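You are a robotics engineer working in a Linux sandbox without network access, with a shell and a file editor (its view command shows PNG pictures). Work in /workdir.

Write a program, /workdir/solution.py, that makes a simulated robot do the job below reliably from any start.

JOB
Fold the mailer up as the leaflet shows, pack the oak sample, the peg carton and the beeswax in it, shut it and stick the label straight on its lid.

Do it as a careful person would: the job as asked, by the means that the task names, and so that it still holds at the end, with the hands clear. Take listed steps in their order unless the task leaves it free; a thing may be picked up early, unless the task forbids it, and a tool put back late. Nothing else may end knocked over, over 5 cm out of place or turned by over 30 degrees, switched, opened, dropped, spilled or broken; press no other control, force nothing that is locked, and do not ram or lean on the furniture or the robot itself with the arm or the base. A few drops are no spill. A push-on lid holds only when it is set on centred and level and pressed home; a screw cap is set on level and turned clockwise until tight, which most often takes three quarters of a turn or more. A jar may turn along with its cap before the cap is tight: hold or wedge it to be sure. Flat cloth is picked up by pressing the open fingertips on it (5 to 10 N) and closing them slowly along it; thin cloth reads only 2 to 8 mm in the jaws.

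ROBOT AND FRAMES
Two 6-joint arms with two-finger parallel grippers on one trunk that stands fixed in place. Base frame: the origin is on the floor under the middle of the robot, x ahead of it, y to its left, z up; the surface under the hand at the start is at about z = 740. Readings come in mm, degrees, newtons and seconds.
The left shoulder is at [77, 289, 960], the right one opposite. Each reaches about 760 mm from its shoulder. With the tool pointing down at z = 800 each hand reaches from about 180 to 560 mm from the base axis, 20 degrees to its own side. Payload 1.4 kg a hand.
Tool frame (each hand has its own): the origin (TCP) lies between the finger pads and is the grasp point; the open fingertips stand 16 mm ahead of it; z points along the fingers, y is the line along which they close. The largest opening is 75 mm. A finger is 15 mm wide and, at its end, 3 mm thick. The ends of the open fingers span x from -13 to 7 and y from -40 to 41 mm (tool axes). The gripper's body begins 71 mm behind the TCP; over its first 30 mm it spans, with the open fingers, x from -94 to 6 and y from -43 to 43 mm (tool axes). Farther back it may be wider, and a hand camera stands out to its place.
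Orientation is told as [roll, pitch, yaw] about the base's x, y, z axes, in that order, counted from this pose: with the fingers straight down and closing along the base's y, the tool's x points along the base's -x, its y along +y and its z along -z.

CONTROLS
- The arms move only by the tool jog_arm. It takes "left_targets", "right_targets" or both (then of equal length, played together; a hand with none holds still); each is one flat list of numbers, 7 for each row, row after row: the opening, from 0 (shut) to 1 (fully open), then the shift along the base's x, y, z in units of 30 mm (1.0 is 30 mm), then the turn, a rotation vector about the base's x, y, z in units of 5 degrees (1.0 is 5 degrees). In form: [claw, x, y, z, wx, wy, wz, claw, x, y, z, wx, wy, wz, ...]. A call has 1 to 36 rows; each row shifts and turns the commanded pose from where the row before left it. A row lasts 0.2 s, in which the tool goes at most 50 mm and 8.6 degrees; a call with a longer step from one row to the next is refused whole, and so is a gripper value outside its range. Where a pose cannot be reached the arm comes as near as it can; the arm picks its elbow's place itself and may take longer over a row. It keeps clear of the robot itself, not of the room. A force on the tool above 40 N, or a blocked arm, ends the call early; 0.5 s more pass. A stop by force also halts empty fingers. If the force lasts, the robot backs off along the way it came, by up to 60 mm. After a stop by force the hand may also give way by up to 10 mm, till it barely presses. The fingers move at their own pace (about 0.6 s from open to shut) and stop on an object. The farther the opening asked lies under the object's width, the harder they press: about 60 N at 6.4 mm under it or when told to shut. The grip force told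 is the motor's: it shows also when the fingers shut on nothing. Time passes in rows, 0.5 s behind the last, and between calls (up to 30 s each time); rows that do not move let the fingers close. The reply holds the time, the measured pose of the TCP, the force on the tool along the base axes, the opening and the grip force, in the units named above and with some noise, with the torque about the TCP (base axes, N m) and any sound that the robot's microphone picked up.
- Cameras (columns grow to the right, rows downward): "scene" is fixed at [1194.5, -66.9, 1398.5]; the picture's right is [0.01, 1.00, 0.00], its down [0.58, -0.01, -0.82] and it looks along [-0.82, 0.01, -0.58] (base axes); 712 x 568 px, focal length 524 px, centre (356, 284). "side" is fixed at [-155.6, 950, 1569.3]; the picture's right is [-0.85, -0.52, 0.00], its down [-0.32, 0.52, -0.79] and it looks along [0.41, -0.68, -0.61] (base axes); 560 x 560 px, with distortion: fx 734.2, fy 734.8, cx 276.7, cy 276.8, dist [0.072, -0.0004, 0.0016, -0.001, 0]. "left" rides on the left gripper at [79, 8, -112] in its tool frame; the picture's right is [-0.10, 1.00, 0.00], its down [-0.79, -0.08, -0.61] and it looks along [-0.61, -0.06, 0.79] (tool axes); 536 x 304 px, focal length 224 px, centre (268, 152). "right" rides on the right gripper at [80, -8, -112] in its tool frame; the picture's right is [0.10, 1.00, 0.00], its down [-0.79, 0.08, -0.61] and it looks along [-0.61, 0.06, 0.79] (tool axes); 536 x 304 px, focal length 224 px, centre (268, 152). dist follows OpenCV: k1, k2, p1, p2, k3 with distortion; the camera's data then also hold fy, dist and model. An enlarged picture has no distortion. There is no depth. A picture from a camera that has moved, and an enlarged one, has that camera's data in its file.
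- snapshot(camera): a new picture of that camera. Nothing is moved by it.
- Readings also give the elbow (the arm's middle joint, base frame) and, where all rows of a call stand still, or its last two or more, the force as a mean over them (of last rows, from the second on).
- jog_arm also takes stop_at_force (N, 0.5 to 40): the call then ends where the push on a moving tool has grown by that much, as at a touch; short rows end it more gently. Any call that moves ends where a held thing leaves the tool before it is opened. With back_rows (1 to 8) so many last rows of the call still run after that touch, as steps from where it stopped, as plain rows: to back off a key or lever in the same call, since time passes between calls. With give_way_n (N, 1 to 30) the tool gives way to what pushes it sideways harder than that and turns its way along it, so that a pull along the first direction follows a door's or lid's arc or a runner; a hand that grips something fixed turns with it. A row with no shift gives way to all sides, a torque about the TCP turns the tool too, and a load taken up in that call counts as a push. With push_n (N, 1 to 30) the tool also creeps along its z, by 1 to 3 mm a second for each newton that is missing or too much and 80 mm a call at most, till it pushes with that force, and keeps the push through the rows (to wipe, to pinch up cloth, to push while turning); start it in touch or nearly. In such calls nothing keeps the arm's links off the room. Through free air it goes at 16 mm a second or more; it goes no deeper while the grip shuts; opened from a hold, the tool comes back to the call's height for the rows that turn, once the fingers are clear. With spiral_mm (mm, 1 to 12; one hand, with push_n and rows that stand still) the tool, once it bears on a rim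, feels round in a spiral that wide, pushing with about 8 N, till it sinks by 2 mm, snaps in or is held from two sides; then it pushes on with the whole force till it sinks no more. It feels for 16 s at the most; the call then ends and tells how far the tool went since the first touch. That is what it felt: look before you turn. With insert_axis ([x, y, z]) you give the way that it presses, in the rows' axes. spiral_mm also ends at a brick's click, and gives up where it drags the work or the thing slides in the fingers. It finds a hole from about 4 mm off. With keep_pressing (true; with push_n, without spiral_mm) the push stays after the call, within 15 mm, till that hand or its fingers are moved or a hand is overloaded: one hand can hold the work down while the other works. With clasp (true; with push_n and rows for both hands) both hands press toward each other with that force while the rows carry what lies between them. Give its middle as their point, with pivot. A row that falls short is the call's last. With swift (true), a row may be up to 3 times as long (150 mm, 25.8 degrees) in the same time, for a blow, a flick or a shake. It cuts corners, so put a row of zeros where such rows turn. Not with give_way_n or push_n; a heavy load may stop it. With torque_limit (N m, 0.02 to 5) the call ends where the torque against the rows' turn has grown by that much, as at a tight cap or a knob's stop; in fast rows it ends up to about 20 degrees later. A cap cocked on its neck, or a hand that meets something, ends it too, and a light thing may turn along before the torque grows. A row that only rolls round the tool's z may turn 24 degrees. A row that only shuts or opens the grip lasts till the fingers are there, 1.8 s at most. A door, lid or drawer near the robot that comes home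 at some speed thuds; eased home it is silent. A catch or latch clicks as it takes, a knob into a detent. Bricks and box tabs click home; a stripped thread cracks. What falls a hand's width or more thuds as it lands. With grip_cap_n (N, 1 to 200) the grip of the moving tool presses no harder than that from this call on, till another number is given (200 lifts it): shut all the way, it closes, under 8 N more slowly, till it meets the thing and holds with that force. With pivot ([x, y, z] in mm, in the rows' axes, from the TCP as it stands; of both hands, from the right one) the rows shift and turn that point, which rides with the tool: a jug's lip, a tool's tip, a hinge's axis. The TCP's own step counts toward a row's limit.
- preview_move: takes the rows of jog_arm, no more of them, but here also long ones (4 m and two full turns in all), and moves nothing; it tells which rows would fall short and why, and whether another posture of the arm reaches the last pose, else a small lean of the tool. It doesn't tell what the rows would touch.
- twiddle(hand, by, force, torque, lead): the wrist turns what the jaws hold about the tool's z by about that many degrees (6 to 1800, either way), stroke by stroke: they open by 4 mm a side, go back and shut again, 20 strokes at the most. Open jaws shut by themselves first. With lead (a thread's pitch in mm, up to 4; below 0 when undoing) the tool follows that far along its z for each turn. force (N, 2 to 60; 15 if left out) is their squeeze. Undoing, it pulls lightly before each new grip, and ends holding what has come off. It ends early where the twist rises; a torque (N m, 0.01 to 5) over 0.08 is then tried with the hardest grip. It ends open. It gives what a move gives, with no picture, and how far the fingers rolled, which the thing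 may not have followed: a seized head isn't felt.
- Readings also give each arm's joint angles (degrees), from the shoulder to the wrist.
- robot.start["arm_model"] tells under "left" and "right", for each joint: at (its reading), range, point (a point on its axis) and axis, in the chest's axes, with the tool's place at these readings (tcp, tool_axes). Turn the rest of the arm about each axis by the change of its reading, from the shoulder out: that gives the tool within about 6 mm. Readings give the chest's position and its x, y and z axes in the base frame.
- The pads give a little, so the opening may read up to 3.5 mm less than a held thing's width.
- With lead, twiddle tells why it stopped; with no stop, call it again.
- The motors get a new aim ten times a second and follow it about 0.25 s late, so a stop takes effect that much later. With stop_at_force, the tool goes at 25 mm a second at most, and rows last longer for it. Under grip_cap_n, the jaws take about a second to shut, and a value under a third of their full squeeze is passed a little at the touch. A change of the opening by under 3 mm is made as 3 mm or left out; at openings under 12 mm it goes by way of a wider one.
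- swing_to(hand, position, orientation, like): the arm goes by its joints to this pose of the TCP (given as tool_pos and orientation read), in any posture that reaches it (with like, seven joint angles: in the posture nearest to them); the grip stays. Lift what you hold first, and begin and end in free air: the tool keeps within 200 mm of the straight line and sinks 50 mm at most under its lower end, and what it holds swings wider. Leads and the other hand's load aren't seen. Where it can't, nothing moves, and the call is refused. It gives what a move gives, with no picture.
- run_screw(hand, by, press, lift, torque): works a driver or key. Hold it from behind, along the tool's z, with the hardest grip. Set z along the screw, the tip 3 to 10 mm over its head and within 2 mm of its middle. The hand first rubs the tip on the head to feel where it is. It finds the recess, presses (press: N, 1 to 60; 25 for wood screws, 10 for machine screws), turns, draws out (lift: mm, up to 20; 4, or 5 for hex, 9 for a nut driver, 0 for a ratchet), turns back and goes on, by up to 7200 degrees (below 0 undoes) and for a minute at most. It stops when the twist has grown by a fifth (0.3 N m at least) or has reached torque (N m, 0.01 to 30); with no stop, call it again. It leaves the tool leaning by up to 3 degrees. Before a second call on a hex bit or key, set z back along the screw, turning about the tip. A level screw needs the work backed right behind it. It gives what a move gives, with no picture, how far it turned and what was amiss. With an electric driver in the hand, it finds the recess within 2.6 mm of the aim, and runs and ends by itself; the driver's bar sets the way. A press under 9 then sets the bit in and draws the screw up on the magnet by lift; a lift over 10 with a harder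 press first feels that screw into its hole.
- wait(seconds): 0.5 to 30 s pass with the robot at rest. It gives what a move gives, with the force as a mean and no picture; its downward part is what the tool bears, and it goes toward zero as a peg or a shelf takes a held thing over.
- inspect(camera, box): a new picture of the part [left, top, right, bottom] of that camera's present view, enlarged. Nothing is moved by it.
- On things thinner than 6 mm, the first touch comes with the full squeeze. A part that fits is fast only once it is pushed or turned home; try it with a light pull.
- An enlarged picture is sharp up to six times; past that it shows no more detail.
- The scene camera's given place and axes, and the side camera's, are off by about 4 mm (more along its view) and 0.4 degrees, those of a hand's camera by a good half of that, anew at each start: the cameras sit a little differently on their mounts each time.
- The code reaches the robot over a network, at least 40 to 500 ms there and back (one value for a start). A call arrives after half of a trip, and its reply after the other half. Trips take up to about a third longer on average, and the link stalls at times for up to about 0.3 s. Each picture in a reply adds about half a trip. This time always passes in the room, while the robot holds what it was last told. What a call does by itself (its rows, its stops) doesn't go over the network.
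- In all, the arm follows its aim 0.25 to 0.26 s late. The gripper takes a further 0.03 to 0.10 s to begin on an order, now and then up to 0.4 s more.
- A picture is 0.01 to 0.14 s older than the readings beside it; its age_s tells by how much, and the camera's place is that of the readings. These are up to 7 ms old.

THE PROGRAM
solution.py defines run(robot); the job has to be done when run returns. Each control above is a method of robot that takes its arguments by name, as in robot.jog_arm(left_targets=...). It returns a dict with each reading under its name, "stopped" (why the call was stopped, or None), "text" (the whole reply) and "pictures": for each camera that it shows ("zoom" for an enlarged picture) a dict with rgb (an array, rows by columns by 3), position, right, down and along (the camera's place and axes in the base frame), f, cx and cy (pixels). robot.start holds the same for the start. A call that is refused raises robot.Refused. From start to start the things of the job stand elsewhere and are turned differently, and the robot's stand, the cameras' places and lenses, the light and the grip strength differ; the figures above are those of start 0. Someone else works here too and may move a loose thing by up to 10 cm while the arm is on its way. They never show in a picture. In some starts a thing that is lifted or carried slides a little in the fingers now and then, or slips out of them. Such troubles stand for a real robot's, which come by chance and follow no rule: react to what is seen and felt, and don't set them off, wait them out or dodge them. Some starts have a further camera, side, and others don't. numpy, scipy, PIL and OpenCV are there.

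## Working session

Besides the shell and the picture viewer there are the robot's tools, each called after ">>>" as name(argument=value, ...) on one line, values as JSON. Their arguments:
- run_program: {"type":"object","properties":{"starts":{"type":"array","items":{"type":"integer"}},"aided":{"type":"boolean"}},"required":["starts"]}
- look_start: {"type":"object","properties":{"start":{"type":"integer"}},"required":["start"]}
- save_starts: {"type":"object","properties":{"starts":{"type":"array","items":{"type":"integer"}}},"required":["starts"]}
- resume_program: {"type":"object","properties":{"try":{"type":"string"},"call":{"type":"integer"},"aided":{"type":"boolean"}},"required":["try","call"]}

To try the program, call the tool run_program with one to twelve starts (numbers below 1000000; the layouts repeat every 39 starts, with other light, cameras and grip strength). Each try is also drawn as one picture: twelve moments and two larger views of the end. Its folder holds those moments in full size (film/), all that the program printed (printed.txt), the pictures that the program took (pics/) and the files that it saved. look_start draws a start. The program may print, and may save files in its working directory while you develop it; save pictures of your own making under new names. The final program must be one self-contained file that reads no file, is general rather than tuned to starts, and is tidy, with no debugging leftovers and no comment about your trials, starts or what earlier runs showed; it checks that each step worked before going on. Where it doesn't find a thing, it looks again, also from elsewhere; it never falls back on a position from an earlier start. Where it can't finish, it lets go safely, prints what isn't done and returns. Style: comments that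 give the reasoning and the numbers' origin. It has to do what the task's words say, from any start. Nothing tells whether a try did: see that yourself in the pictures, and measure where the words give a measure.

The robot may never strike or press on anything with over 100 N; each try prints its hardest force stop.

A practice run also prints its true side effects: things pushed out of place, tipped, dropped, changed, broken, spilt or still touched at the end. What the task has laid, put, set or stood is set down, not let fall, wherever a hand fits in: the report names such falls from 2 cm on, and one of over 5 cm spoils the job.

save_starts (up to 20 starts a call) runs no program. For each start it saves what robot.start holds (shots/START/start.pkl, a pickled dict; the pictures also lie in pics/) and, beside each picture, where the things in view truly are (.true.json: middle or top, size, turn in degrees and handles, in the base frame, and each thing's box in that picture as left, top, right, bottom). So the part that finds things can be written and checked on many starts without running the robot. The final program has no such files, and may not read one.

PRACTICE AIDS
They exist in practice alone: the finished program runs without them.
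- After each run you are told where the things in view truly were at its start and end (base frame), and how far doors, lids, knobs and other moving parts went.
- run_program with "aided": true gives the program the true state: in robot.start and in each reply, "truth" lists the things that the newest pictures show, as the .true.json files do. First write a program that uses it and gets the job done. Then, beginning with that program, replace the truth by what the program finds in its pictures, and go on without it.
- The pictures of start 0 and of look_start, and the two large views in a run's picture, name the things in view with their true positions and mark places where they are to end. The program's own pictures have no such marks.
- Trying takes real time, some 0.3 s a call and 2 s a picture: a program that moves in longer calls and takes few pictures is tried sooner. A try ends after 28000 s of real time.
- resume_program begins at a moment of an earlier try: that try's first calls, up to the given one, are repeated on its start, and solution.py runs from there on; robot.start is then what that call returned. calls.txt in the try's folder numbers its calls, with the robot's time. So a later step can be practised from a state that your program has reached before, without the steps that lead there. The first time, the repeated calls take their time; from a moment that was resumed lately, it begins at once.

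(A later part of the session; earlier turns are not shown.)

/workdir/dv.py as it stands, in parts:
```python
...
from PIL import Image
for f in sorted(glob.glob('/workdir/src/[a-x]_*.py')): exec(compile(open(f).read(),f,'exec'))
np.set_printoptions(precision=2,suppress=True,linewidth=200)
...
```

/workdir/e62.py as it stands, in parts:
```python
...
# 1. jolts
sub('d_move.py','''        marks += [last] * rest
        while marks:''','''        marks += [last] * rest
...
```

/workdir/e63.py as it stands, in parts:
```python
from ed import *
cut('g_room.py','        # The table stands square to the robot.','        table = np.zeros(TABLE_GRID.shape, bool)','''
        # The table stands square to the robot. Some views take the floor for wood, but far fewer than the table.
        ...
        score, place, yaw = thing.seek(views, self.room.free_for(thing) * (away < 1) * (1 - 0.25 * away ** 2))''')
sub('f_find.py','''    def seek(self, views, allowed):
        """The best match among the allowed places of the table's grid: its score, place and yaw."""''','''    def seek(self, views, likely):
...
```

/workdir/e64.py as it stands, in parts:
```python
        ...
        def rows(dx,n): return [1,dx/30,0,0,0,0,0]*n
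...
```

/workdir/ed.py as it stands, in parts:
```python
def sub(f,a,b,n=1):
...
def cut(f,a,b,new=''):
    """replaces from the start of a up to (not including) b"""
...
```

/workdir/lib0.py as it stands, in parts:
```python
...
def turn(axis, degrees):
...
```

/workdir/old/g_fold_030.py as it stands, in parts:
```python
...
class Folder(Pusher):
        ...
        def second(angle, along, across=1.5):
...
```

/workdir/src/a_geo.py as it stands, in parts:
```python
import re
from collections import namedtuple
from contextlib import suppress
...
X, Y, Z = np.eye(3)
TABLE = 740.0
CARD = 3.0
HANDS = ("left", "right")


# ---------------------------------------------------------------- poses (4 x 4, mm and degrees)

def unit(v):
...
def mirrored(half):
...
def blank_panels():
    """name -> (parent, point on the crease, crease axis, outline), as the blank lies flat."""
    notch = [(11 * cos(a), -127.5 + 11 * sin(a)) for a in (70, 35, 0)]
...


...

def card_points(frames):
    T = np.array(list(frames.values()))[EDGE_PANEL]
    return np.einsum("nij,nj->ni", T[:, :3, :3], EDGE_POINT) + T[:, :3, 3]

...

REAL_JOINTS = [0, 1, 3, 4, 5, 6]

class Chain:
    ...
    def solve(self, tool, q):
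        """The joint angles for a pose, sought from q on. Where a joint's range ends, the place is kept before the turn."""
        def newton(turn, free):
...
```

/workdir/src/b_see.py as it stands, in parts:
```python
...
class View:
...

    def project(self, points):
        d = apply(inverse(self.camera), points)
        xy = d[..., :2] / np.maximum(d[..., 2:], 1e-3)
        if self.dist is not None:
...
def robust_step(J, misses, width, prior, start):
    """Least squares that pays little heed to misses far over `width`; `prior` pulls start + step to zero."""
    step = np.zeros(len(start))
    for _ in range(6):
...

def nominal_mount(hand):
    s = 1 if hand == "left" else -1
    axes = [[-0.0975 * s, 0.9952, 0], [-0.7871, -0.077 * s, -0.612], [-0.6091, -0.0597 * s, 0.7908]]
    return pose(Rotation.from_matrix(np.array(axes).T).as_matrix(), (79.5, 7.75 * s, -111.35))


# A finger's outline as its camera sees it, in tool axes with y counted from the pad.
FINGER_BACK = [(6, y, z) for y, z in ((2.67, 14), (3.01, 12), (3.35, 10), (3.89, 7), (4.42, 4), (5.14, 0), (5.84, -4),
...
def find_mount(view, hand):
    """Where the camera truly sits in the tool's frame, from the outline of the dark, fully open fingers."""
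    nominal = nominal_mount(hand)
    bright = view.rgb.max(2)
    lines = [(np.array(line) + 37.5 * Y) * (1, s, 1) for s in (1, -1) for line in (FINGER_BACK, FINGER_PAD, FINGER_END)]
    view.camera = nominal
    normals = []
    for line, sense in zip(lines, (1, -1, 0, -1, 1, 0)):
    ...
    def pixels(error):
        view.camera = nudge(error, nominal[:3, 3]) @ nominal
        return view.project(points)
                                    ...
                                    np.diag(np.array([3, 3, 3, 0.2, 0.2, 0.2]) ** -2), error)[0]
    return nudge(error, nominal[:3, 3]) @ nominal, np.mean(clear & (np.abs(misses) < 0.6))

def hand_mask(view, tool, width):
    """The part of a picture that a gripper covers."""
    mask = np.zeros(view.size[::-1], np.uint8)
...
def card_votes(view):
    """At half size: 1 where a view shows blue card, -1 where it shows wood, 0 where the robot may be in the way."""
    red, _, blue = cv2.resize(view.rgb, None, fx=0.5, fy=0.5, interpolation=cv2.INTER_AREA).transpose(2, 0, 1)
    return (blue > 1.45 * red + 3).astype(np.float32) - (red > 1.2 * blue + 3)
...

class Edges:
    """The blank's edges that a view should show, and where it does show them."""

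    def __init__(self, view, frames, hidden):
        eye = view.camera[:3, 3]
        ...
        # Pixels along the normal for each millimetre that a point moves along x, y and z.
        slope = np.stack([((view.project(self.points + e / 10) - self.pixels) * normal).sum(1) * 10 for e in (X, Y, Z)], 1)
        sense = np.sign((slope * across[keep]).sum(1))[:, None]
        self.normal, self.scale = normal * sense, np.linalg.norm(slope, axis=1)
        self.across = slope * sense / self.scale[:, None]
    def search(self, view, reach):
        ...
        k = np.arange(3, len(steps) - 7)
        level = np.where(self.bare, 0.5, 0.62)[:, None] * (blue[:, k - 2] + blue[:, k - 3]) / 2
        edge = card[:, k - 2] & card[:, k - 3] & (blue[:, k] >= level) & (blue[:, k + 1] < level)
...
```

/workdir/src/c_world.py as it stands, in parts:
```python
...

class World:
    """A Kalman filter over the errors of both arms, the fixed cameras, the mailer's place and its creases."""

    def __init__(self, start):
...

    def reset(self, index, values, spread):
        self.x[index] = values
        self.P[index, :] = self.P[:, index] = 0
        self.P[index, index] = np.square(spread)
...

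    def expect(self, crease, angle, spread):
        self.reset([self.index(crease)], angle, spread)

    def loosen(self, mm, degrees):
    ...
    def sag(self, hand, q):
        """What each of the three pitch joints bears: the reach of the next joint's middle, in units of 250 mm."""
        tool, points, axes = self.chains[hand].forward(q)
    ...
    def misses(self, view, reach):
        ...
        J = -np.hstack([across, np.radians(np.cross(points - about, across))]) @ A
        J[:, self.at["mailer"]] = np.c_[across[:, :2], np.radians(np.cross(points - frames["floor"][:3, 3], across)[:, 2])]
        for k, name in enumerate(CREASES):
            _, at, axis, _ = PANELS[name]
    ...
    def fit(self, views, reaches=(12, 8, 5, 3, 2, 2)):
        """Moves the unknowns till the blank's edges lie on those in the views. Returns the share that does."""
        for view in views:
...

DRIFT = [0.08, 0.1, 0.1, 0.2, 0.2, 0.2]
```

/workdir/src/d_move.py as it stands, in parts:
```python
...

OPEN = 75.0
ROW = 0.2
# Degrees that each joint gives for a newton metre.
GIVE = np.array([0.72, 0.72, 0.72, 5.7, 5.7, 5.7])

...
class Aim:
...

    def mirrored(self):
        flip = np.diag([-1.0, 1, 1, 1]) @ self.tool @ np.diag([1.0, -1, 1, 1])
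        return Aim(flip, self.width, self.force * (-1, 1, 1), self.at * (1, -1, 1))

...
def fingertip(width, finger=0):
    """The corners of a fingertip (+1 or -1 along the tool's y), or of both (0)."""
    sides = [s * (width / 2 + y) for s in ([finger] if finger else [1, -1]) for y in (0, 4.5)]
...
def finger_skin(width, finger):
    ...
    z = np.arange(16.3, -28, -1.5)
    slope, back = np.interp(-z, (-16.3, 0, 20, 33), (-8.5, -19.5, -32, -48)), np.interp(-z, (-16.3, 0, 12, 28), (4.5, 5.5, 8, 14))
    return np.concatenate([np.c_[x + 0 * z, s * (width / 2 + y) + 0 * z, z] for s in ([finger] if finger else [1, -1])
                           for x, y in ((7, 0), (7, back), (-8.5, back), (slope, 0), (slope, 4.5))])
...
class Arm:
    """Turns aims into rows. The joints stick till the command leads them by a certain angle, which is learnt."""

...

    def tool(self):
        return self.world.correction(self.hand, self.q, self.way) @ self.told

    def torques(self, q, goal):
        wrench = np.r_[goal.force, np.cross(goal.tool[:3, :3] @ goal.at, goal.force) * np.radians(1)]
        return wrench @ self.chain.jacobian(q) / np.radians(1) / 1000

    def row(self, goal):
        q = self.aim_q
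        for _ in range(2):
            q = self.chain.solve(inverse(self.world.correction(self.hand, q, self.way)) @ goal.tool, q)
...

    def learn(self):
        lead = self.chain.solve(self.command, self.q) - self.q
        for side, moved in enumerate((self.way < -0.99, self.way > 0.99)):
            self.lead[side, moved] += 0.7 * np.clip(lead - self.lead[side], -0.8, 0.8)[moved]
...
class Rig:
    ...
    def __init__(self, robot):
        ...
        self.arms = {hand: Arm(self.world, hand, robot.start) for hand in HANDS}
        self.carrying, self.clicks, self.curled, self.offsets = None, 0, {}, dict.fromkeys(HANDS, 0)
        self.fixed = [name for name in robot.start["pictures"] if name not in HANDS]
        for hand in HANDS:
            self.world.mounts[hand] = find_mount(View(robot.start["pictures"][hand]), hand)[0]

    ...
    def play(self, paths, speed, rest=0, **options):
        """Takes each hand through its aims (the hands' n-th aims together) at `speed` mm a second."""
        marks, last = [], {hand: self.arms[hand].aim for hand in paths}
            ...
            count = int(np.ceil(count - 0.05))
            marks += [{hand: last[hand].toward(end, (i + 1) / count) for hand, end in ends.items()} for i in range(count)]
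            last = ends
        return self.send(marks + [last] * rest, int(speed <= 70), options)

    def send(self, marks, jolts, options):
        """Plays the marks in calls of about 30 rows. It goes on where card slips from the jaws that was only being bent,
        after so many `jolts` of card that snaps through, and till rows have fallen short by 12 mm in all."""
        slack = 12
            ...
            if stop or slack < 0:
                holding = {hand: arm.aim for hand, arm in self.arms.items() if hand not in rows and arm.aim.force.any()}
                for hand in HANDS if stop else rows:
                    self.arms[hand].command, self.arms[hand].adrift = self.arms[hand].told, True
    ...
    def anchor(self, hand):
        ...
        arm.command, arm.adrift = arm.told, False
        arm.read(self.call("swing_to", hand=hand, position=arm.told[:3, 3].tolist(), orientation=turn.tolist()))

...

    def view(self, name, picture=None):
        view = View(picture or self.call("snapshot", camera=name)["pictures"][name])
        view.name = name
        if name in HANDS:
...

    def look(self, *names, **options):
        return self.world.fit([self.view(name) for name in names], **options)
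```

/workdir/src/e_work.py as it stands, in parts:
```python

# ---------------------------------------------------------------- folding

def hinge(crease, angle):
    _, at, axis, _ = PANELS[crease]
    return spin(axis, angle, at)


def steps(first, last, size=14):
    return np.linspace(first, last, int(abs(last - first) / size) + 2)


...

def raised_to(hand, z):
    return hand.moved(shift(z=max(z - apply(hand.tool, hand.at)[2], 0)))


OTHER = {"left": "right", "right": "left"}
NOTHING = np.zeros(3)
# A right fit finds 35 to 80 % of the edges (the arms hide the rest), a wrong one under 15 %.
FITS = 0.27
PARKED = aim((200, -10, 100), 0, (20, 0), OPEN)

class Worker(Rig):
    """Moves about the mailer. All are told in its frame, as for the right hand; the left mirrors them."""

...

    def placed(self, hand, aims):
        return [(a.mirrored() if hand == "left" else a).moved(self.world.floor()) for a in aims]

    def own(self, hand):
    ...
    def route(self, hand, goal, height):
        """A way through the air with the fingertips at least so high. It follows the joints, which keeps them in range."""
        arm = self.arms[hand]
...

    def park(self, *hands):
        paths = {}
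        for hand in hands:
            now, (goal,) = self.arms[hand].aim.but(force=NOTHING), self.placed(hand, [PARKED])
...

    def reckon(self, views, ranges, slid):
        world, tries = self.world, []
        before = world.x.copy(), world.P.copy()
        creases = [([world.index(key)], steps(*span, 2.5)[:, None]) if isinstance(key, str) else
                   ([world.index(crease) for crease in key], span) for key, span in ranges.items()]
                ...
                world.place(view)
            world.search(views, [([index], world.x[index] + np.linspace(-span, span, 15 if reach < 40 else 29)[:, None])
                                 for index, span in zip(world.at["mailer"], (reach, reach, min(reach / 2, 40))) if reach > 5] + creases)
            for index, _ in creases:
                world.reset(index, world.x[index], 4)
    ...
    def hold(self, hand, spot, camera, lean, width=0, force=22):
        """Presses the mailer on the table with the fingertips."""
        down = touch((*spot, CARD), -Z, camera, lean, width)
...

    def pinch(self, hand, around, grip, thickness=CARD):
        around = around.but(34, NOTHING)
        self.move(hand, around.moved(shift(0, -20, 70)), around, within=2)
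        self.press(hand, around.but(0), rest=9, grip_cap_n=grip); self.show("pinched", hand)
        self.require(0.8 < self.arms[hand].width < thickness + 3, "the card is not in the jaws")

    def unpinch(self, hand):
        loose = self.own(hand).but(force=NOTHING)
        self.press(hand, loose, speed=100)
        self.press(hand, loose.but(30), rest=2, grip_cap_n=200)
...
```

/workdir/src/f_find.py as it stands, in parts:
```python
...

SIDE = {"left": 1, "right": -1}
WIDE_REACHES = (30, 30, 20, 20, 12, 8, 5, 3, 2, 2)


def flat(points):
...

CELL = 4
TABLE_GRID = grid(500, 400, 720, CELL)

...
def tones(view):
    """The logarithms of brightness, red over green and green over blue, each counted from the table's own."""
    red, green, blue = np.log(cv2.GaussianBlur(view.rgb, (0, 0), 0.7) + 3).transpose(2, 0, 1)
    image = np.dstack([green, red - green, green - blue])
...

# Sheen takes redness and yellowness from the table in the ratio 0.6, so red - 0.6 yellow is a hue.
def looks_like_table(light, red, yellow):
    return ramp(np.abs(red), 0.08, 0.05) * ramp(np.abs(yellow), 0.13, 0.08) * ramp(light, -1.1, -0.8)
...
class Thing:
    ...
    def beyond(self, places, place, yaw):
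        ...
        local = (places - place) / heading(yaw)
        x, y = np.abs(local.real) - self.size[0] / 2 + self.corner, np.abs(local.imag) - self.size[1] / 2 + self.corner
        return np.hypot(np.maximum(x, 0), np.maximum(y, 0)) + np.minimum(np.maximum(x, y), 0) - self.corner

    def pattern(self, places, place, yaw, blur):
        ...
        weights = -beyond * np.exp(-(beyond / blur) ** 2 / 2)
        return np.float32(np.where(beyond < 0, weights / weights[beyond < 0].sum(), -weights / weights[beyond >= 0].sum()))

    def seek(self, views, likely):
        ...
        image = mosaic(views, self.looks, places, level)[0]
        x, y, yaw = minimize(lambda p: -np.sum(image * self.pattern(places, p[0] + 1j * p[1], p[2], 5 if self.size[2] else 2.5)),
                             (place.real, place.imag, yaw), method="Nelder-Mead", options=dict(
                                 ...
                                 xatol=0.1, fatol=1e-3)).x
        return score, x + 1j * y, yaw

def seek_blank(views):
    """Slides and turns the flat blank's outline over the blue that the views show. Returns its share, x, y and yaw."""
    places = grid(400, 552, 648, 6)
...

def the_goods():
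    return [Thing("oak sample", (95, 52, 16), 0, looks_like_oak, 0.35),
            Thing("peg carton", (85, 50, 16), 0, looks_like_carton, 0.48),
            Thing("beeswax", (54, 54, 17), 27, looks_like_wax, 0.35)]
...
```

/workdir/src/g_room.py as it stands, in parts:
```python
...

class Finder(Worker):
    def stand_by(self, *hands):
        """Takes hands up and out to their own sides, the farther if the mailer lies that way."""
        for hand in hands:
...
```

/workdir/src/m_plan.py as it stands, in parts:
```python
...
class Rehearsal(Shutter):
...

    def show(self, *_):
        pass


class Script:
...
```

```bash
cd /workdir; cp -r src bak/src_pre_tidy
cat > final.py <<'EOF'
"""Builds the final file: the sources without the development hooks, and the final run()."""
import glob, re, sys, py_compile
text = ''.join(open(f).read() for f in sorted(glob.glob('/workdir/src/[a-x]_*.py')))
text = text.replace("\n    def show(self, *_):\n        pass\n", "")
text = re.sub(r"(; self\.(show|say|seen)\(.*\))$", "", text, flags=re.M)
text = re.sub(r"^ +self\.(show|say|seen)\(.*\)\n", "", text, flags=re.M)
assert not re.search(r"\.(show|say|seen)\(|truth", text), re.findall(r".*(?:\.(?:show|say|seen)\(|truth).*", text)
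out = sys.argv[1] if len(sys.argv) > 1 else '/workdir/tmp/final.py'
open(out, 'w').write(text)
py_compile.compile(out, doraise=True)
print(out, text.count('\n'), 'lines')
EOF
python3 - <<'EOF'
import importlib
for m in ('black','yapf','autopep8','pyflakes','flake8','pylint','ruff','vulture'):
    try: importlib.import_module(m); print('have',m)
    except Exception: pass
EOF
cat ed.py; cat fake.py | head -80
```

```text
def sub(f,a,b,n=1):
    f='/workdir/src/'+f; s=open(f).read(); assert s.count(a)>=1,(f,a); assert n==0 or s.count(a)==1,('many',f,a); open(f,'w').write(s.replace(a,b))
def cut(f,a,b,new=''):
    """replaces from the start of a up to (not including) b"""
    f='/workdir/src/'+f; s=open(f).read(); i=s.index(a); j=s.index(b,i+1) if b else len(s); open(f,'w').write(s[:i]+new+s[j:])
"""Dry run: a kinematic stand-in for the robot, to catch errors and joint limits."""
import sys,os
from tools import start,truth
import plan
g={}; exec(compile(open('/workdir/solution.py').read(),'solution.py','exec'),g); globals().update(g)
class Fake:
    class Refused(Exception): pass
    def __init__(s,i):
        s.start=start(i); s.start['truth']=list(truth(i).values()); s.r=dict(s.start); s.ch={h:Chain(s.start,h) for h in HANDS}
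        s.q={h:s.ch[h].at for h in HANDS}; s.t=0
        s.T={h:pose(Rotation.from_euler('xyz',s.r[h+'_orientation'],degrees=True).as_matrix()@np.diag([-1.,1,-1]),s.r[h+'_tool_pos']) for h in HANDS}
    def jog_arm(s,**k):
        txt='clock'; R={h:np.reshape(k[h+'_targets'],(-1,7)) for h in HANDS if h+'_targets' in k}; N=len(next(iter(R.values()))); assert N<=36 and all(len(r)==N for r in R.values())
        worst={}; states=[]
        def note(key,val,info): 
            if val<worst.get(key,(1e9,))[0]: worst[key]=(val,info)
        for i in range(N):
            for h,rows in R.items():
                r=rows[i]; assert 0<=r[0]<=1 and np.linalg.norm(r[1:4])*30<=50 and np.linalg.norm(r[4:])*5<=8.6
                s.T[h]=nudge(np.r_[r[1:4]*30,r[4:]*5],s.T[h][:3,3])@s.T[h]
                s.q[h]=s.ch[h].solve(s.T[h],s.q[h]); mg=np.abs(s.q[h][:,None]-s.ch[h].limits).min(1)+2.5
                if s.q[h][2]<14: mg[2]=min(mg[2],s.q[h][2]-9)
                note(h+' joint',mg.min(),f'j{mg.argmin()+1} {s.q[h].round()}'); s.r[h+'_width']=max(r[0]*75,8.5 if k.get('grip_cap_n')==18 else 0.3)
            states.append(({h:Aim(inverse(Fake.d.world.floor())@s.T[h],s.r[h+'_width']) for h in HANDS},Fake.d.world.angles()))
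        for h in R:
            s.r[h+'_tool_pos']=s.T[h][:3,3]; s.r[h+'_orientation']=Rotation.from_matrix(s.T[h][:3,:3]@np.diag([-1.,1,-1])).as_euler('xyz',degrees=True)
            s.r[h+'_joint angles']=np.insert(s.q[h],2,0)
        for key,(v,info) in worst.items():
            if v<{'joint':5,'gap':25,'bar':20,'table':5}[key.split()[-1]]: txt+=f'\nLIMIT {key} {v:.0f} {info}'
        m=plan.margins(states,B=Fake.d.world.floor(),free=22); m={k:v for k,v in m.items() if 'joint' not in k and (k[0] in [h[0] for h in R] or k=='gap') and not (('card' in k or 'table' in k) and (Fake.pushing or v[0]>.6))}
        if plan.report(m,.75)!='clear': txt+='\nLIMIT '+plan.report(m,.75)
        s.t+=N*.2+.8
        if os.environ.get('P'): txt+='\nAT '+' '.join(f'{h[0]}{s.T[h][:3,3].round()}{s.q[h].round()}' for h in HANDS)
        return dict(s.r,text=txt,clock=s.t,stopped=None,**({"heard":"click"} if k.get("grip_cap_n")==8 else {}))
    def wait(s,seconds): s.t+=seconds; return dict(s.r,text='clock',clock=s.t,stopped=None)
    def swing_to(s,hand,position,orientation,like=None):
        s.T[hand]=pose(Rotation.from_euler('xyz',orientation,degrees=True).as_matrix()@np.diag([-1.,1,-1]),position); return s.wait(1)
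    def snapshot(s,camera): return dict(pictures={camera:s.start['pictures'][camera]})
    def inspect(s,camera,box): return dict(pictures={'zoom':s.start['pictures'][camera]})
_i,_p,_q=Dev.__init__,Rig.push,Worker.press; Fake.pushing=False
def init(s,r): Fake.d=s; _i(s,r)
def push(s,*a,**k): Fake.pushing=True; r=_p(s,*a,**k); Fake.pushing=False; return r
def press(s,*a,**k): Fake.pushing=True; r=_q(s,*a,**k); Fake.pushing=False; return r
Dev.__init__,Rig.push,Worker.press=init,push,press
World.fit=lambda s,*a,**k:(100,100)
World.search=lambda s,*a,**k:None
def spot(s,th,views,near=None,faint=1):
    if th.place is None: t=s.tr[th.name]; th.place,th.yaw=flat(t['centre']),t['yaw']
    return near!=20
Dev.spot=spot; Dev.require=lambda s,ok,why:ok or ('jaws' in why or 'inner wall' in why) or s.say('LIMIT require',why); Dev.dump=lambda s,f:None
def fb(s,v): m=s.tr['mailer']; s.world.reset(s.world.at['mailer'],[*m['centre'][:2],m['yaw']],1); return 1
Dev.find_blank=fb; g['turn_label_to_feeder']=lambda *a:None
import t34; RM=t34.rooms()
def rest(s): r=RM[NUMBER%39]; s.off_rest,s.off_table,s.wood=r.off_rest,r.off_table,r.wood
Room.map_the_rest=rest
Arm.learn=lambda s:s.lead.fill(0)
find_mount=g['find_mount']=lambda v,h:(nominal_mount(h),1)
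os.makedirs('/workdir/tmp/fake',exist_ok=True); os.chdir('/workdir/tmp/fake')
for i in sys.argv[1:]:
    open('log.txt','w').close(); t=time.time(); run(Fake(int(i))); L=open('log.txt').read().split('\n')
    print('start',i,'cpu',round(time.time()-t,1),([''] + [l for l in L if ' t=' in l])[-1][:30])
    for k,l in enumerate(L):
        if any(k in l for k in ('LIMIT','TROUBLE','NOT DONE','FAILED','END','Error','File','lies','plan')): print(l[:230].replace('LIMIT ',''),'<',next((m.split(':')[0] for m in L[k:] if ' t=' in m),''))
```

```bash
cd /workdir; python3 final.py; awk '{l=length($0); if(l>120)a++; if(l>130)b++; if(l>140)c++} END{print a,b,c}' tmp/final.py
python3 - <<'EOF'
import ast,re,collections
s=open('/workdir/tmp/final.py').read(); t=ast.parse(s)
words=collections.Counter(re.findall(r'\w+',s))
for n in ast.walk(t):
    if isinstance(n,(ast.FunctionDef,ast.ClassDef)) and words[n.name]<2: print('unused',n.name)
    if isinstance(n,ast.FunctionDef):
        loads={x.id for x in ast.walk(n) if isinstance(x,ast.Name) and isinstance(x.ctx,ast.Load)}
        stores={x.id for x in ast.walk(n) if isinstance(x,ast.Name) and isinstance(x.ctx,ast.Store)}|{a.arg for a in n.args.args}
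        u=stores-loads-{'_','self'}
        if u: print('unused local',n.name,u)
for n in t.body:
    if isinstance(n,ast.Assign):
        for x in ast.walk(n.targets[0]):
            if isinstance(x,ast.Name) and words[x.id]<2: print('unused const',x.id)
attrs=collections.Counter(x.attr for x in ast.walk(t) if isinstance(x,ast.Attribute) and isinstance(x.ctx,ast.Load))
print('attrs never read',{x.attr for x in ast.walk(t) if isinstance(x,ast.Attribute) and isinstance(x.ctx,ast.Store) and not attrs[x.attr]})
print('methods never called',[f.name for c in t.body if isinstance(c,ast.ClassDef) for f in c.body if isinstance(f,ast.FunctionDef) and not attrs[f.name] and not f.name.startswith('__')])
nodoc=[(c.name+'.' if c is not t else '')+f.name for c in [t]+[c for c in t.body if isinstance(c,ast.ClassDef)] for f in c.body if isinstance(f,(ast.FunctionDef,ast.ClassDef)) and not ast.get_docstring(f) and f.end_lineno-f.lineno>=4]
print(nodoc)
EOF
```

```text
75 23 7
    code = loader.source_to_code(source_bytes, dfile or file,
                                 _optimize=optimize)
  File "<frozen importlib._bootstrap_external>", line 1087, in source_to_code
  File "<frozen importlib._bootstrap>", line 488, in _call_with_frames_removed
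  File "/workdir/tmp/final.py", line 2684
    self.recover(ranges)
    ^^^^
IndentationError: expected an indented block after 'except' statement on line 2683

During handling of the above exception, another exception occurred:

Traceback (most recent call last):
  File "/workdir/final.py", line 10, in <module>
    py_compile.compile(out, doraise=True)
    ~~~~~~~~~~~~~~~~~~^^^^^^^^^^^^^^^^^^^
py_compile.PyCompileError: Sorry: IndentationError: expected an indented block after 'except' statement on line 2683 (final.py, line 2684)
Traceback (most recent call last):
  File "<stdin>", line 2, in <module>
IndentationError: expected an indented block after 'except' statement on line 2683
```

```bash
cd /workdir; cat > e_tidy1.py <<'EOF'
from ed import *
f='a_geo.py'
sub(f,'import re\nfrom collections','''"""Folds the mailer, packs the oak sample, the peg carton and the beeswax in it, shuts it and labels its lid.

The leaflet's order is kept: the front and back walls go up with their ears turned in; the right side, then the left,
is rolled over the ears till its tabs click; the goods go in; the lid's wings and tuck flap are folded; the lid is
shut; the label goes on. A crease springs back to about 0.55 of the angle that it was bent to, so the creases are
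bent beforehand, and those that have to stand by themselves are bent flat.

The hands truly lie degrees off their readings. So a jointed model of the blank is fitted to each picture, and one
filter learns from that where the card is and how the arms and cameras err.

Units are mm, degrees, newtons and seconds. The mailer's frame has its origin on the table under the middle of the
box's floor, v toward the lid, u to the right of that and z up. A crease's angle is 0 in the flat blank.
"""
import re
from collections''')
sub(f,'TABLE = 740.0\nCARD = 3.0\n','''# The table's height is the task's; the card's thickness shows on its cut edges and in the jaws.
TABLE = 740.0
CARD = 3.0
''')
sub(f,'HANDS = ("left", "right")\n','HANDS = ("left", "right")\nOTHER = {"left": "right", "right": "left"}\nSIDE = {"left": 1, "right": -1}\nNOTHING = np.zeros(3)\n')
sub('e_work.py','OTHER = {"left": "right", "right": "left"}\nNOTHING = np.zeros(3)\n','')
sub('f_find.py','SIDE = {"left": 1, "right": -1}\n','')
sub(f,'''"""name -> (parent, point on the crease, crease axis, outline), as the blank lies flat."""''',
'''"""name -> (parent, point on the crease, crease axis, outline), as the blank lies flat. All is measured in the
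    hand cameras' pictures of it. A side flap has three strips: the outer wall, the wall's top and the inner wall."""''')
sub(f,'''def card_points(frames):
''','''def card_points(frames):
    """Where the edge samples are when the panels have these frames."""
''')
sub(f,'REAL_JOINTS = [0','# The readings list seven joints, but the third one never turns.\nREAL_JOINTS = [0')
sub(f,'''"""The joint angles for a pose, sought from q on. Where a joint's range ends, the place is kept before the turn."""''',
'''"""The joint angles for a pose, sought from q on. At the end of a range, the place goes before the turn."""''')

f='b_see.py'
sub(f,'''    def project(self, points):
''','''    def project(self, points):
        """The pixels that show points; the lens follows OpenCV's model."""
''')
sub(f,'''"""Least squares that pays little heed to misses far over `width`; `prior` pulls start + step to zero."""''',
'''"""Least squares that pays little heed to misses far over `width`; `prior` pulls start + step to zero.
    Neighbouring edge points err alike, so each counts as if it were uncertain by twice that width."""''')
sub(f,'''def nominal_mount(hand):
    s = 1 if hand == "left" else -1
''','''def nominal_mount(hand):
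    """A hand camera's pose in its tool's frame, as the pictures' data tell it."""
    s = SIDE[hand]
''')
sub(f,"# A finger's outline as its camera sees it, in tool axes with y counted from the pad.",
"# A finger's outline, traced in its camera's pictures, in tool axes with y counted from the pad.")
sub(f,'''from the outline of the dark, fully open fingers."""''','''from the outline of the dark, fully open fingers.
    By the task it may be some 3 mm and 0.2 degrees off; the outline is sought within ever fewer pixels."""''')
sub(f,'''    lines = [(np.array(line) + 37.5 * Y) * (1, s, 1) for s in (1, -1) for line in (FINGER_BACK, FINGER_PAD, FINGER_END)]
''','''    lines = [(np.array(line) + 37.5 * Y) * (1, s, 1)
             for s in (1, -1) for line in (FINGER_BACK, FINGER_PAD, FINGER_END)]
''')
sub(f,' @ nominal, np.mean(clear & (np.abs(misses) < 0.6))',' @ nominal')
sub('d_move.py','hand), hand)[0]' if False else '[hand]), hand)[0]','[hand]), hand)')
sub(f,'''"""The part of a picture that a gripper covers."""''','''"""The part of a picture that a gripper covers: the task's figures for it, a few mm larger."""''')
sub(f,'''where the robot may be in the way."""''','''where the robot may be in the way.
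    Blue over red is 2.2 on the card, 0.68 on wood and about 1 on the grey robot; the limits lie between these."""''')
sub(f,'''class Edges:
    """The blank's edges that a view should show, and where it does show them."""
''','''class Edges:
    """The blank's edges that a view should show, and where it does show them. Left out are edges that the card or a
    hand hides, and those of panels that are seen at under 10 degrees."""
''')
sub(f,'''        slope = np.stack([((view.project(self.points + e / 10) - self.pixels) * normal).sum(1) * 10 for e in (X, Y, Z)], 1)
''','''        slope = np.stack([((view.project(self.points + e / 10) - self.pixels) * normal).sum(1) * 10
                          for e in (X, Y, Z)], 1)
''')
sub(f,'''        level = np.where(self.bare, 0.5, 0.62)''','''        # A cut face is too thin for the blue to fade fully on it, so there the edge is taken higher up the slope.
        level = np.where(self.bare, 0.5, 0.62)''')

f='c_world.py'
sub(f,'\n\nDRIFT = [0.08, 0.1, 0.1, 0.2, 0.2, 0.2]\n','')
sub(f,'''class World:
    """A Kalman filter over the errors of both arms, the fixed cameras, the mailer's place and its creases."""
''','''# Degrees by which each joint errs beyond all that the filter models: at the fingertips that is about a millimetre.
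DRIFT = [0.08, 0.1, 0.1, 0.2, 0.2, 0.2]


class World:
    """A Kalman filter over the errors of both arms, the fixed cameras, the mailer's place and its creases.

    An arm errs by offsets of its joints, by its base's pose, by its camera's place, by sag under its own weight, by
    play (a joint trails in the way it last turned) and by drift. The spreads cover the task's figures: a hand is 2 to
    6 degrees off, mostly in the wrist, and a fixed camera 4 mm and 0.4 degrees. Sag and play belong to this kind of
    arm, so they set out from what its cameras show against its readings, in degrees."""
''')
sub(f,'''    def reset(self, index, values, spread):
''','''    def reset(self, index, values, spread):
        """Forgets all about some unknowns, and sets them anew."""
''')
sub(f,'''    def expect(self, crease, angle, spread):
''','''    def expect(self, crease, angle, spread):
        """A crease that has been worked on should now be at about this angle."""
''')
sub(f,'''        """What each of the three pitch joints bears: the reach of the next joint's middle, in units of 250 mm."""''',
'''        """What each of the three pitch joints bears: the lever of the arm beyond it, as a share of a full one."""''')
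sub(f,'''        J[:, self.at["mailer"]] = np.c_[across[:, :2], np.radians(np.cross(points - frames["floor"][:3, 3], across)[:, 2])]
''','''        turning = np.radians(np.cross(points - frames["floor"][:3, 3], across)[:, 2])
        J[:, self.at["mailer"]] = np.c_[across[:, :2], turning]
''')
sub(f,'''        """Moves the unknowns till the blank's edges lie on those in the views. Returns the share that does."""''',
'''        """Moves the unknowns till the blank's edges lie on those in the views, which are sought within ever fewer
        mm. Returns how many edge points end within 1.2 mm, and how many were sought."""''')

f='d_move.py'
sub(f,'''OPEN = 75.0
ROW = 0.2
# Degrees that each joint gives for a newton metre.
''','''# The jaws' largest opening and the time of a row, as the task tells them.
OPEN = 75.0
ROW = 0.2
# Degrees that each joint gives for a newton metre (its lag over its load). The force readings are mostly friction, so
# forces are made by commanding the joints that much farther.
''')
sub(f,'''    def mirrored(self):
''','''    def mirrored(self):
        """The same for the other hand, on the mailer's other side."""
''')
sub(f,'''    """The corners of a fingertip (+1 or -1 along the tool's y), or of both (0)."""''',
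'''    """The corners of a fingertip (+1 or -1 along the tool's y), or of both (0): 15 mm wide and 16 mm ahead of the
    TCP by the task, and 4.5 mm thick with its pad."""''')
sub(f,'''    slope, back = np.interp(-z, (-16.3, 0, 20, 33), (-8.5, -19.5, -32, -48)), np.interp(-z, (-16.3, 0, 12, 28), (4.5, 5.5, 8, 14))
''','''    slope = np.interp(-z, (-16.3, 0, 20, 33), (-8.5, -19.5, -32, -48))
    back = np.interp(-z, (-16.3, 0, 12, 28), (4.5, 5.5, 8, 14))
''')
sub(f,'''    """Turns aims into rows. The joints stick till the command leads them by a certain angle, which is learnt."""''',
'''    """Turns aims into rows. A joint sticks till the command leads it by a certain angle, its `lead`, which is learnt
    for each way round. `way` tells for each joint which way it last turned, from -1 to 1."""''')
sub(f,'''    def tool(self):
''','''    def tool(self):
        """Where the hand truly is."""
''')
sub(f,'''    def torques(self, q, goal):
''','''    def torques(self, q, goal):
        """The newton metres that the joints need for an aim's force."""
''')
sub(f,'''    def row(self, goal):
''','''    def row(self, goal):
        """The row that takes the command on to a goal; several if that is near a row's limit of 50 mm or 8.6 degrees."""
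''')
sub(f,'''    def learn(self):
''','''    def learn(self):
        """After a free move, what a joint lags is its lead. One move may change that by 0.8 degrees at most."""
''')
sub(f,'''        self.carrying, self.clicks, self.curled, self.offsets = None, 0, {}, dict.fromkeys(HANDS, 0)
''','''        # The good in the jaws, the clicks heard, their count when a side was curled, and the holds' corrections in mm.
        self.carrying, self.clicks, self.curled, self.offsets = None, 0, {}, dict.fromkeys(HANDS, 0)
''')
sub(f,'''at `speed` mm a second."""''','''at `speed` mm a second, where a degree
        counts as 3 mm and a newton as 2. Then it stands still for `rest` rows."""''')
sub(f,'''            marks += [{hand: last[hand].toward(end, (i + 1) / count) for hand, end in ends.items()} for i in range(count)]
''','''            marks += [{hand: last[hand].toward(end, (i + 1) / count) for hand, end in ends.items()}
                      for i in range(count)]
''')
sub(f,'''        """Plays the marks in calls of about 30 rows. It goes on where card slips from the jaws that was only being bent,
        after so many `jolts` of card that snaps through, and till rows have fallen short by 12 mm in all."""''',
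'''        """Plays the marks in calls of about 30 rows. It goes on where card slips from the jaws that was only being
        bent, after so many `jolts` of card that snaps through, and till rows have fallen short by 12 mm in all."""''')
sub(f,'''                holding = {hand: arm.aim for hand, arm in self.arms.items() if hand not in rows and arm.aim.force.any()}
''','''                # A stop resets both arms' commands, so a hand that holds the work has to be told its force again.
                holding = {hand: arm.aim for hand, arm in self.arms.items() if hand not in rows and arm.aim.force.any()}
''')
sub(f,'''        arm.read(self.call("swing_to"''','''        arm.read(self.call("swing_to"''')
sub(f,'''    def view(self, name, picture=None):
''','''    def view(self, name, picture=None):
        """A camera's new picture (or a given one), with its corrected pose and the part that the hands hide."""
''')
cut(f,'\n    def look(self',None)

f='e_work.py'
sub(f,'''# ---------------------------------------------------------------- folding''','''# ---------------------------------------------------------------- moving about the mailer''')
sub(f,'''def hinge(crease, angle):
''','''def hinge(crease, angle):
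    """The turn about a crease of the flat blank."""
''')
sub(f,'''def steps(first, last, size=14):
''','''def steps(first, last, size=14):
    """Even steps from first to last, none longer than `size`."""
''')
sub(f,'''def raised_to(hand, z):
''','''def raised_to(hand, z):
    """An aim with its fingertips at least so high."""
''')
sub(f,'''PARKED = aim''','''# Beside the mailer and 30 mm above its walls, with the camera leant so that it shows the whole box.
PARKED = aim''')
sub(f,'''    """Moves about the mailer. All are told in its frame, as for the right hand; the left mirrors them."""''',
'''    """Moves about the mailer. All are told in its frame, as for the right hand; the left mirrors them. Ways through
    the air keep 105 mm over the table, where they clear the upright walls and the 75 mm of the label feeder."""''')
sub(f,'''    def placed(self, hand, aims):
''','''    def placed(self, hand, aims):
        """The moves' aims in the base frame."""
''')
sub(f,'''        """A way through the air with the fingertips at least so high. It follows the joints, which keeps them in range."""''',
'''        """A way with the fingertips at least so high. It is straight in the joints, which keeps them in range."""''')
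sub(f,'''    def park(self, *hands):
''','''    def park(self, *hands):
        """A turn of over 110 degrees has to follow the joints, lest the wrist take the wrong way round."""
''')
sub(f,'''    def reckon(self, views, ranges, slid):
''','''    def reckon(self, views, ranges, slid):
        """Fits the views. The mailer is first sought within `slid` mm of its last place, then ever farther: someone
        may have moved it by 100 mm, or a hand by more. A large move is noted, but ends the step."""
''')
sub(f,'''            world.search(views, [([index], world.x[index] + np.linspace(-span, span, 15 if reach < 40 else 29)[:, None])
                                 for index, span in zip(world.at["mailer"], (reach, reach, min(reach / 2, 40))) if reach > 5] + creases)
''','''            lies = [([index], world.x[index] + np.linspace(-span, span, 15 if reach < 40 else 29)[:, None])
                    for index, span in zip(world.at["mailer"], (reach, reach, min(reach / 2, 40))) if reach > 5]
            world.search(views, lies + creases)
''')
sub(f,'''"""Presses the mailer on the table with the fingertips."""''','''"""Presses the mailer on the table with the fingertips, hard enough that it neither slides nor turns."""''')
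sub(f,'''    def pinch(self, hand, around, grip, thickness=CARD):
''','''    def pinch(self, hand, around, grip, thickness=CARD):
        """Comes down round upright card with 15 mm to spare on each side, and shuts the jaws with the force `grip`.
        On a single card they read 2 to 3 mm, on nothing 0."""
''')
sub(f,'''    def unpinch(self, hand):
''','''    def unpinch(self, hand):
        """Takes the force off first, lest the hand jump; then leaves along the card's plane and parks."""
''')

f='f_find.py'
sub(f,'''WIDE_REACHES = (30, 30, 20, 20, 12, 8, 5, 3, 2, 2)

''','''# Places on the table are complex numbers, x + iy.
''')
sub('g_room.py','''

class Finder(Worker):''','''# Before the errors are learnt, the blank's edges may show 30 mm from where they are expected.
WIDE_REACHES = (30, 30, 20, 20, 12, 8, 5, 3, 2, 2)


class Finder(Worker):''')
sub(f,'''CELL = 4
''','''# The grid covers all that the arms can reach, and the table's side edges.
CELL = 4
''')
sub(f,'''each counted from the table's own."""''','''each counted from the table's own.
    That takes out the light and the camera's cast. The wood has about 0.22 of red over green."""''')
sub(f,'''# Sheen takes redness and yellowness from the table in the ratio 0.6, so red - 0.6 yellow is a hue.
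''','''# Looks go from 0 to 1; each ramp lies between the tones that the pictures show on the thing and those round it.
# Sheen takes redness and yellowness from the table in the ratio 0.6, so red - 0.6 yellow is a hue.
''')
sub(f,'''        x, y = np.abs(local.real) - self.size[0] / 2 + self.corner, np.abs(local.imag) - self.size[1] / 2 + self.corner
''','''        x, y = np.abs(local.real) - self.size[0] / 2 + self.corner, np.abs(local.imag) - self.size[1] / 2 + self.corner
''')
sub(f,'''        return np.float32(np.where(beyond < 0, weights / weights[beyond < 0].sum(), -weights / weights[beyond >= 0].sum()))
''','''        inside = beyond < 0
        return np.float32(np.where(inside, weights / weights[inside].sum(), -weights / weights[~inside].sum()))
''')
cut(f,'''        x, y, yaw = minimize(lambda p''','''        return score, x''','''        blur, first = 5 if self.size[2] else 2.5, np.array([place.real, place.imag, yaw])
        x, y, yaw = minimize(lambda p: -np.sum(image * self.pattern(places, p[0] + 1j * p[1], p[2], blur)), first,
                             method="Nelder-Mead", options=dict(
                                 initial_simplex=first + np.r_[[NOTHING], 3 * np.eye(3)], xatol=0.1, fatol=1e-3)).x
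''')
sub(f,'''    """Slides and turns the flat blank's outline over the blue that the views show. Returns its share, x, y and yaw."""''',
'''    """Slides and turns the flat blank's outline, 57 cells of 6 mm each way, over the blue that the views show.
    Returns how well it matches (at most 1), and its x, y and yaw."""''')
sub(f,'''def the_goods():
''','''def the_goods():
    """In the task's order. The sizes, like the label's and the height of its feeder, are measured in the pictures."""
''')
EOF
python3 e_tidy1.py && echo ok
```

```text
ok
```

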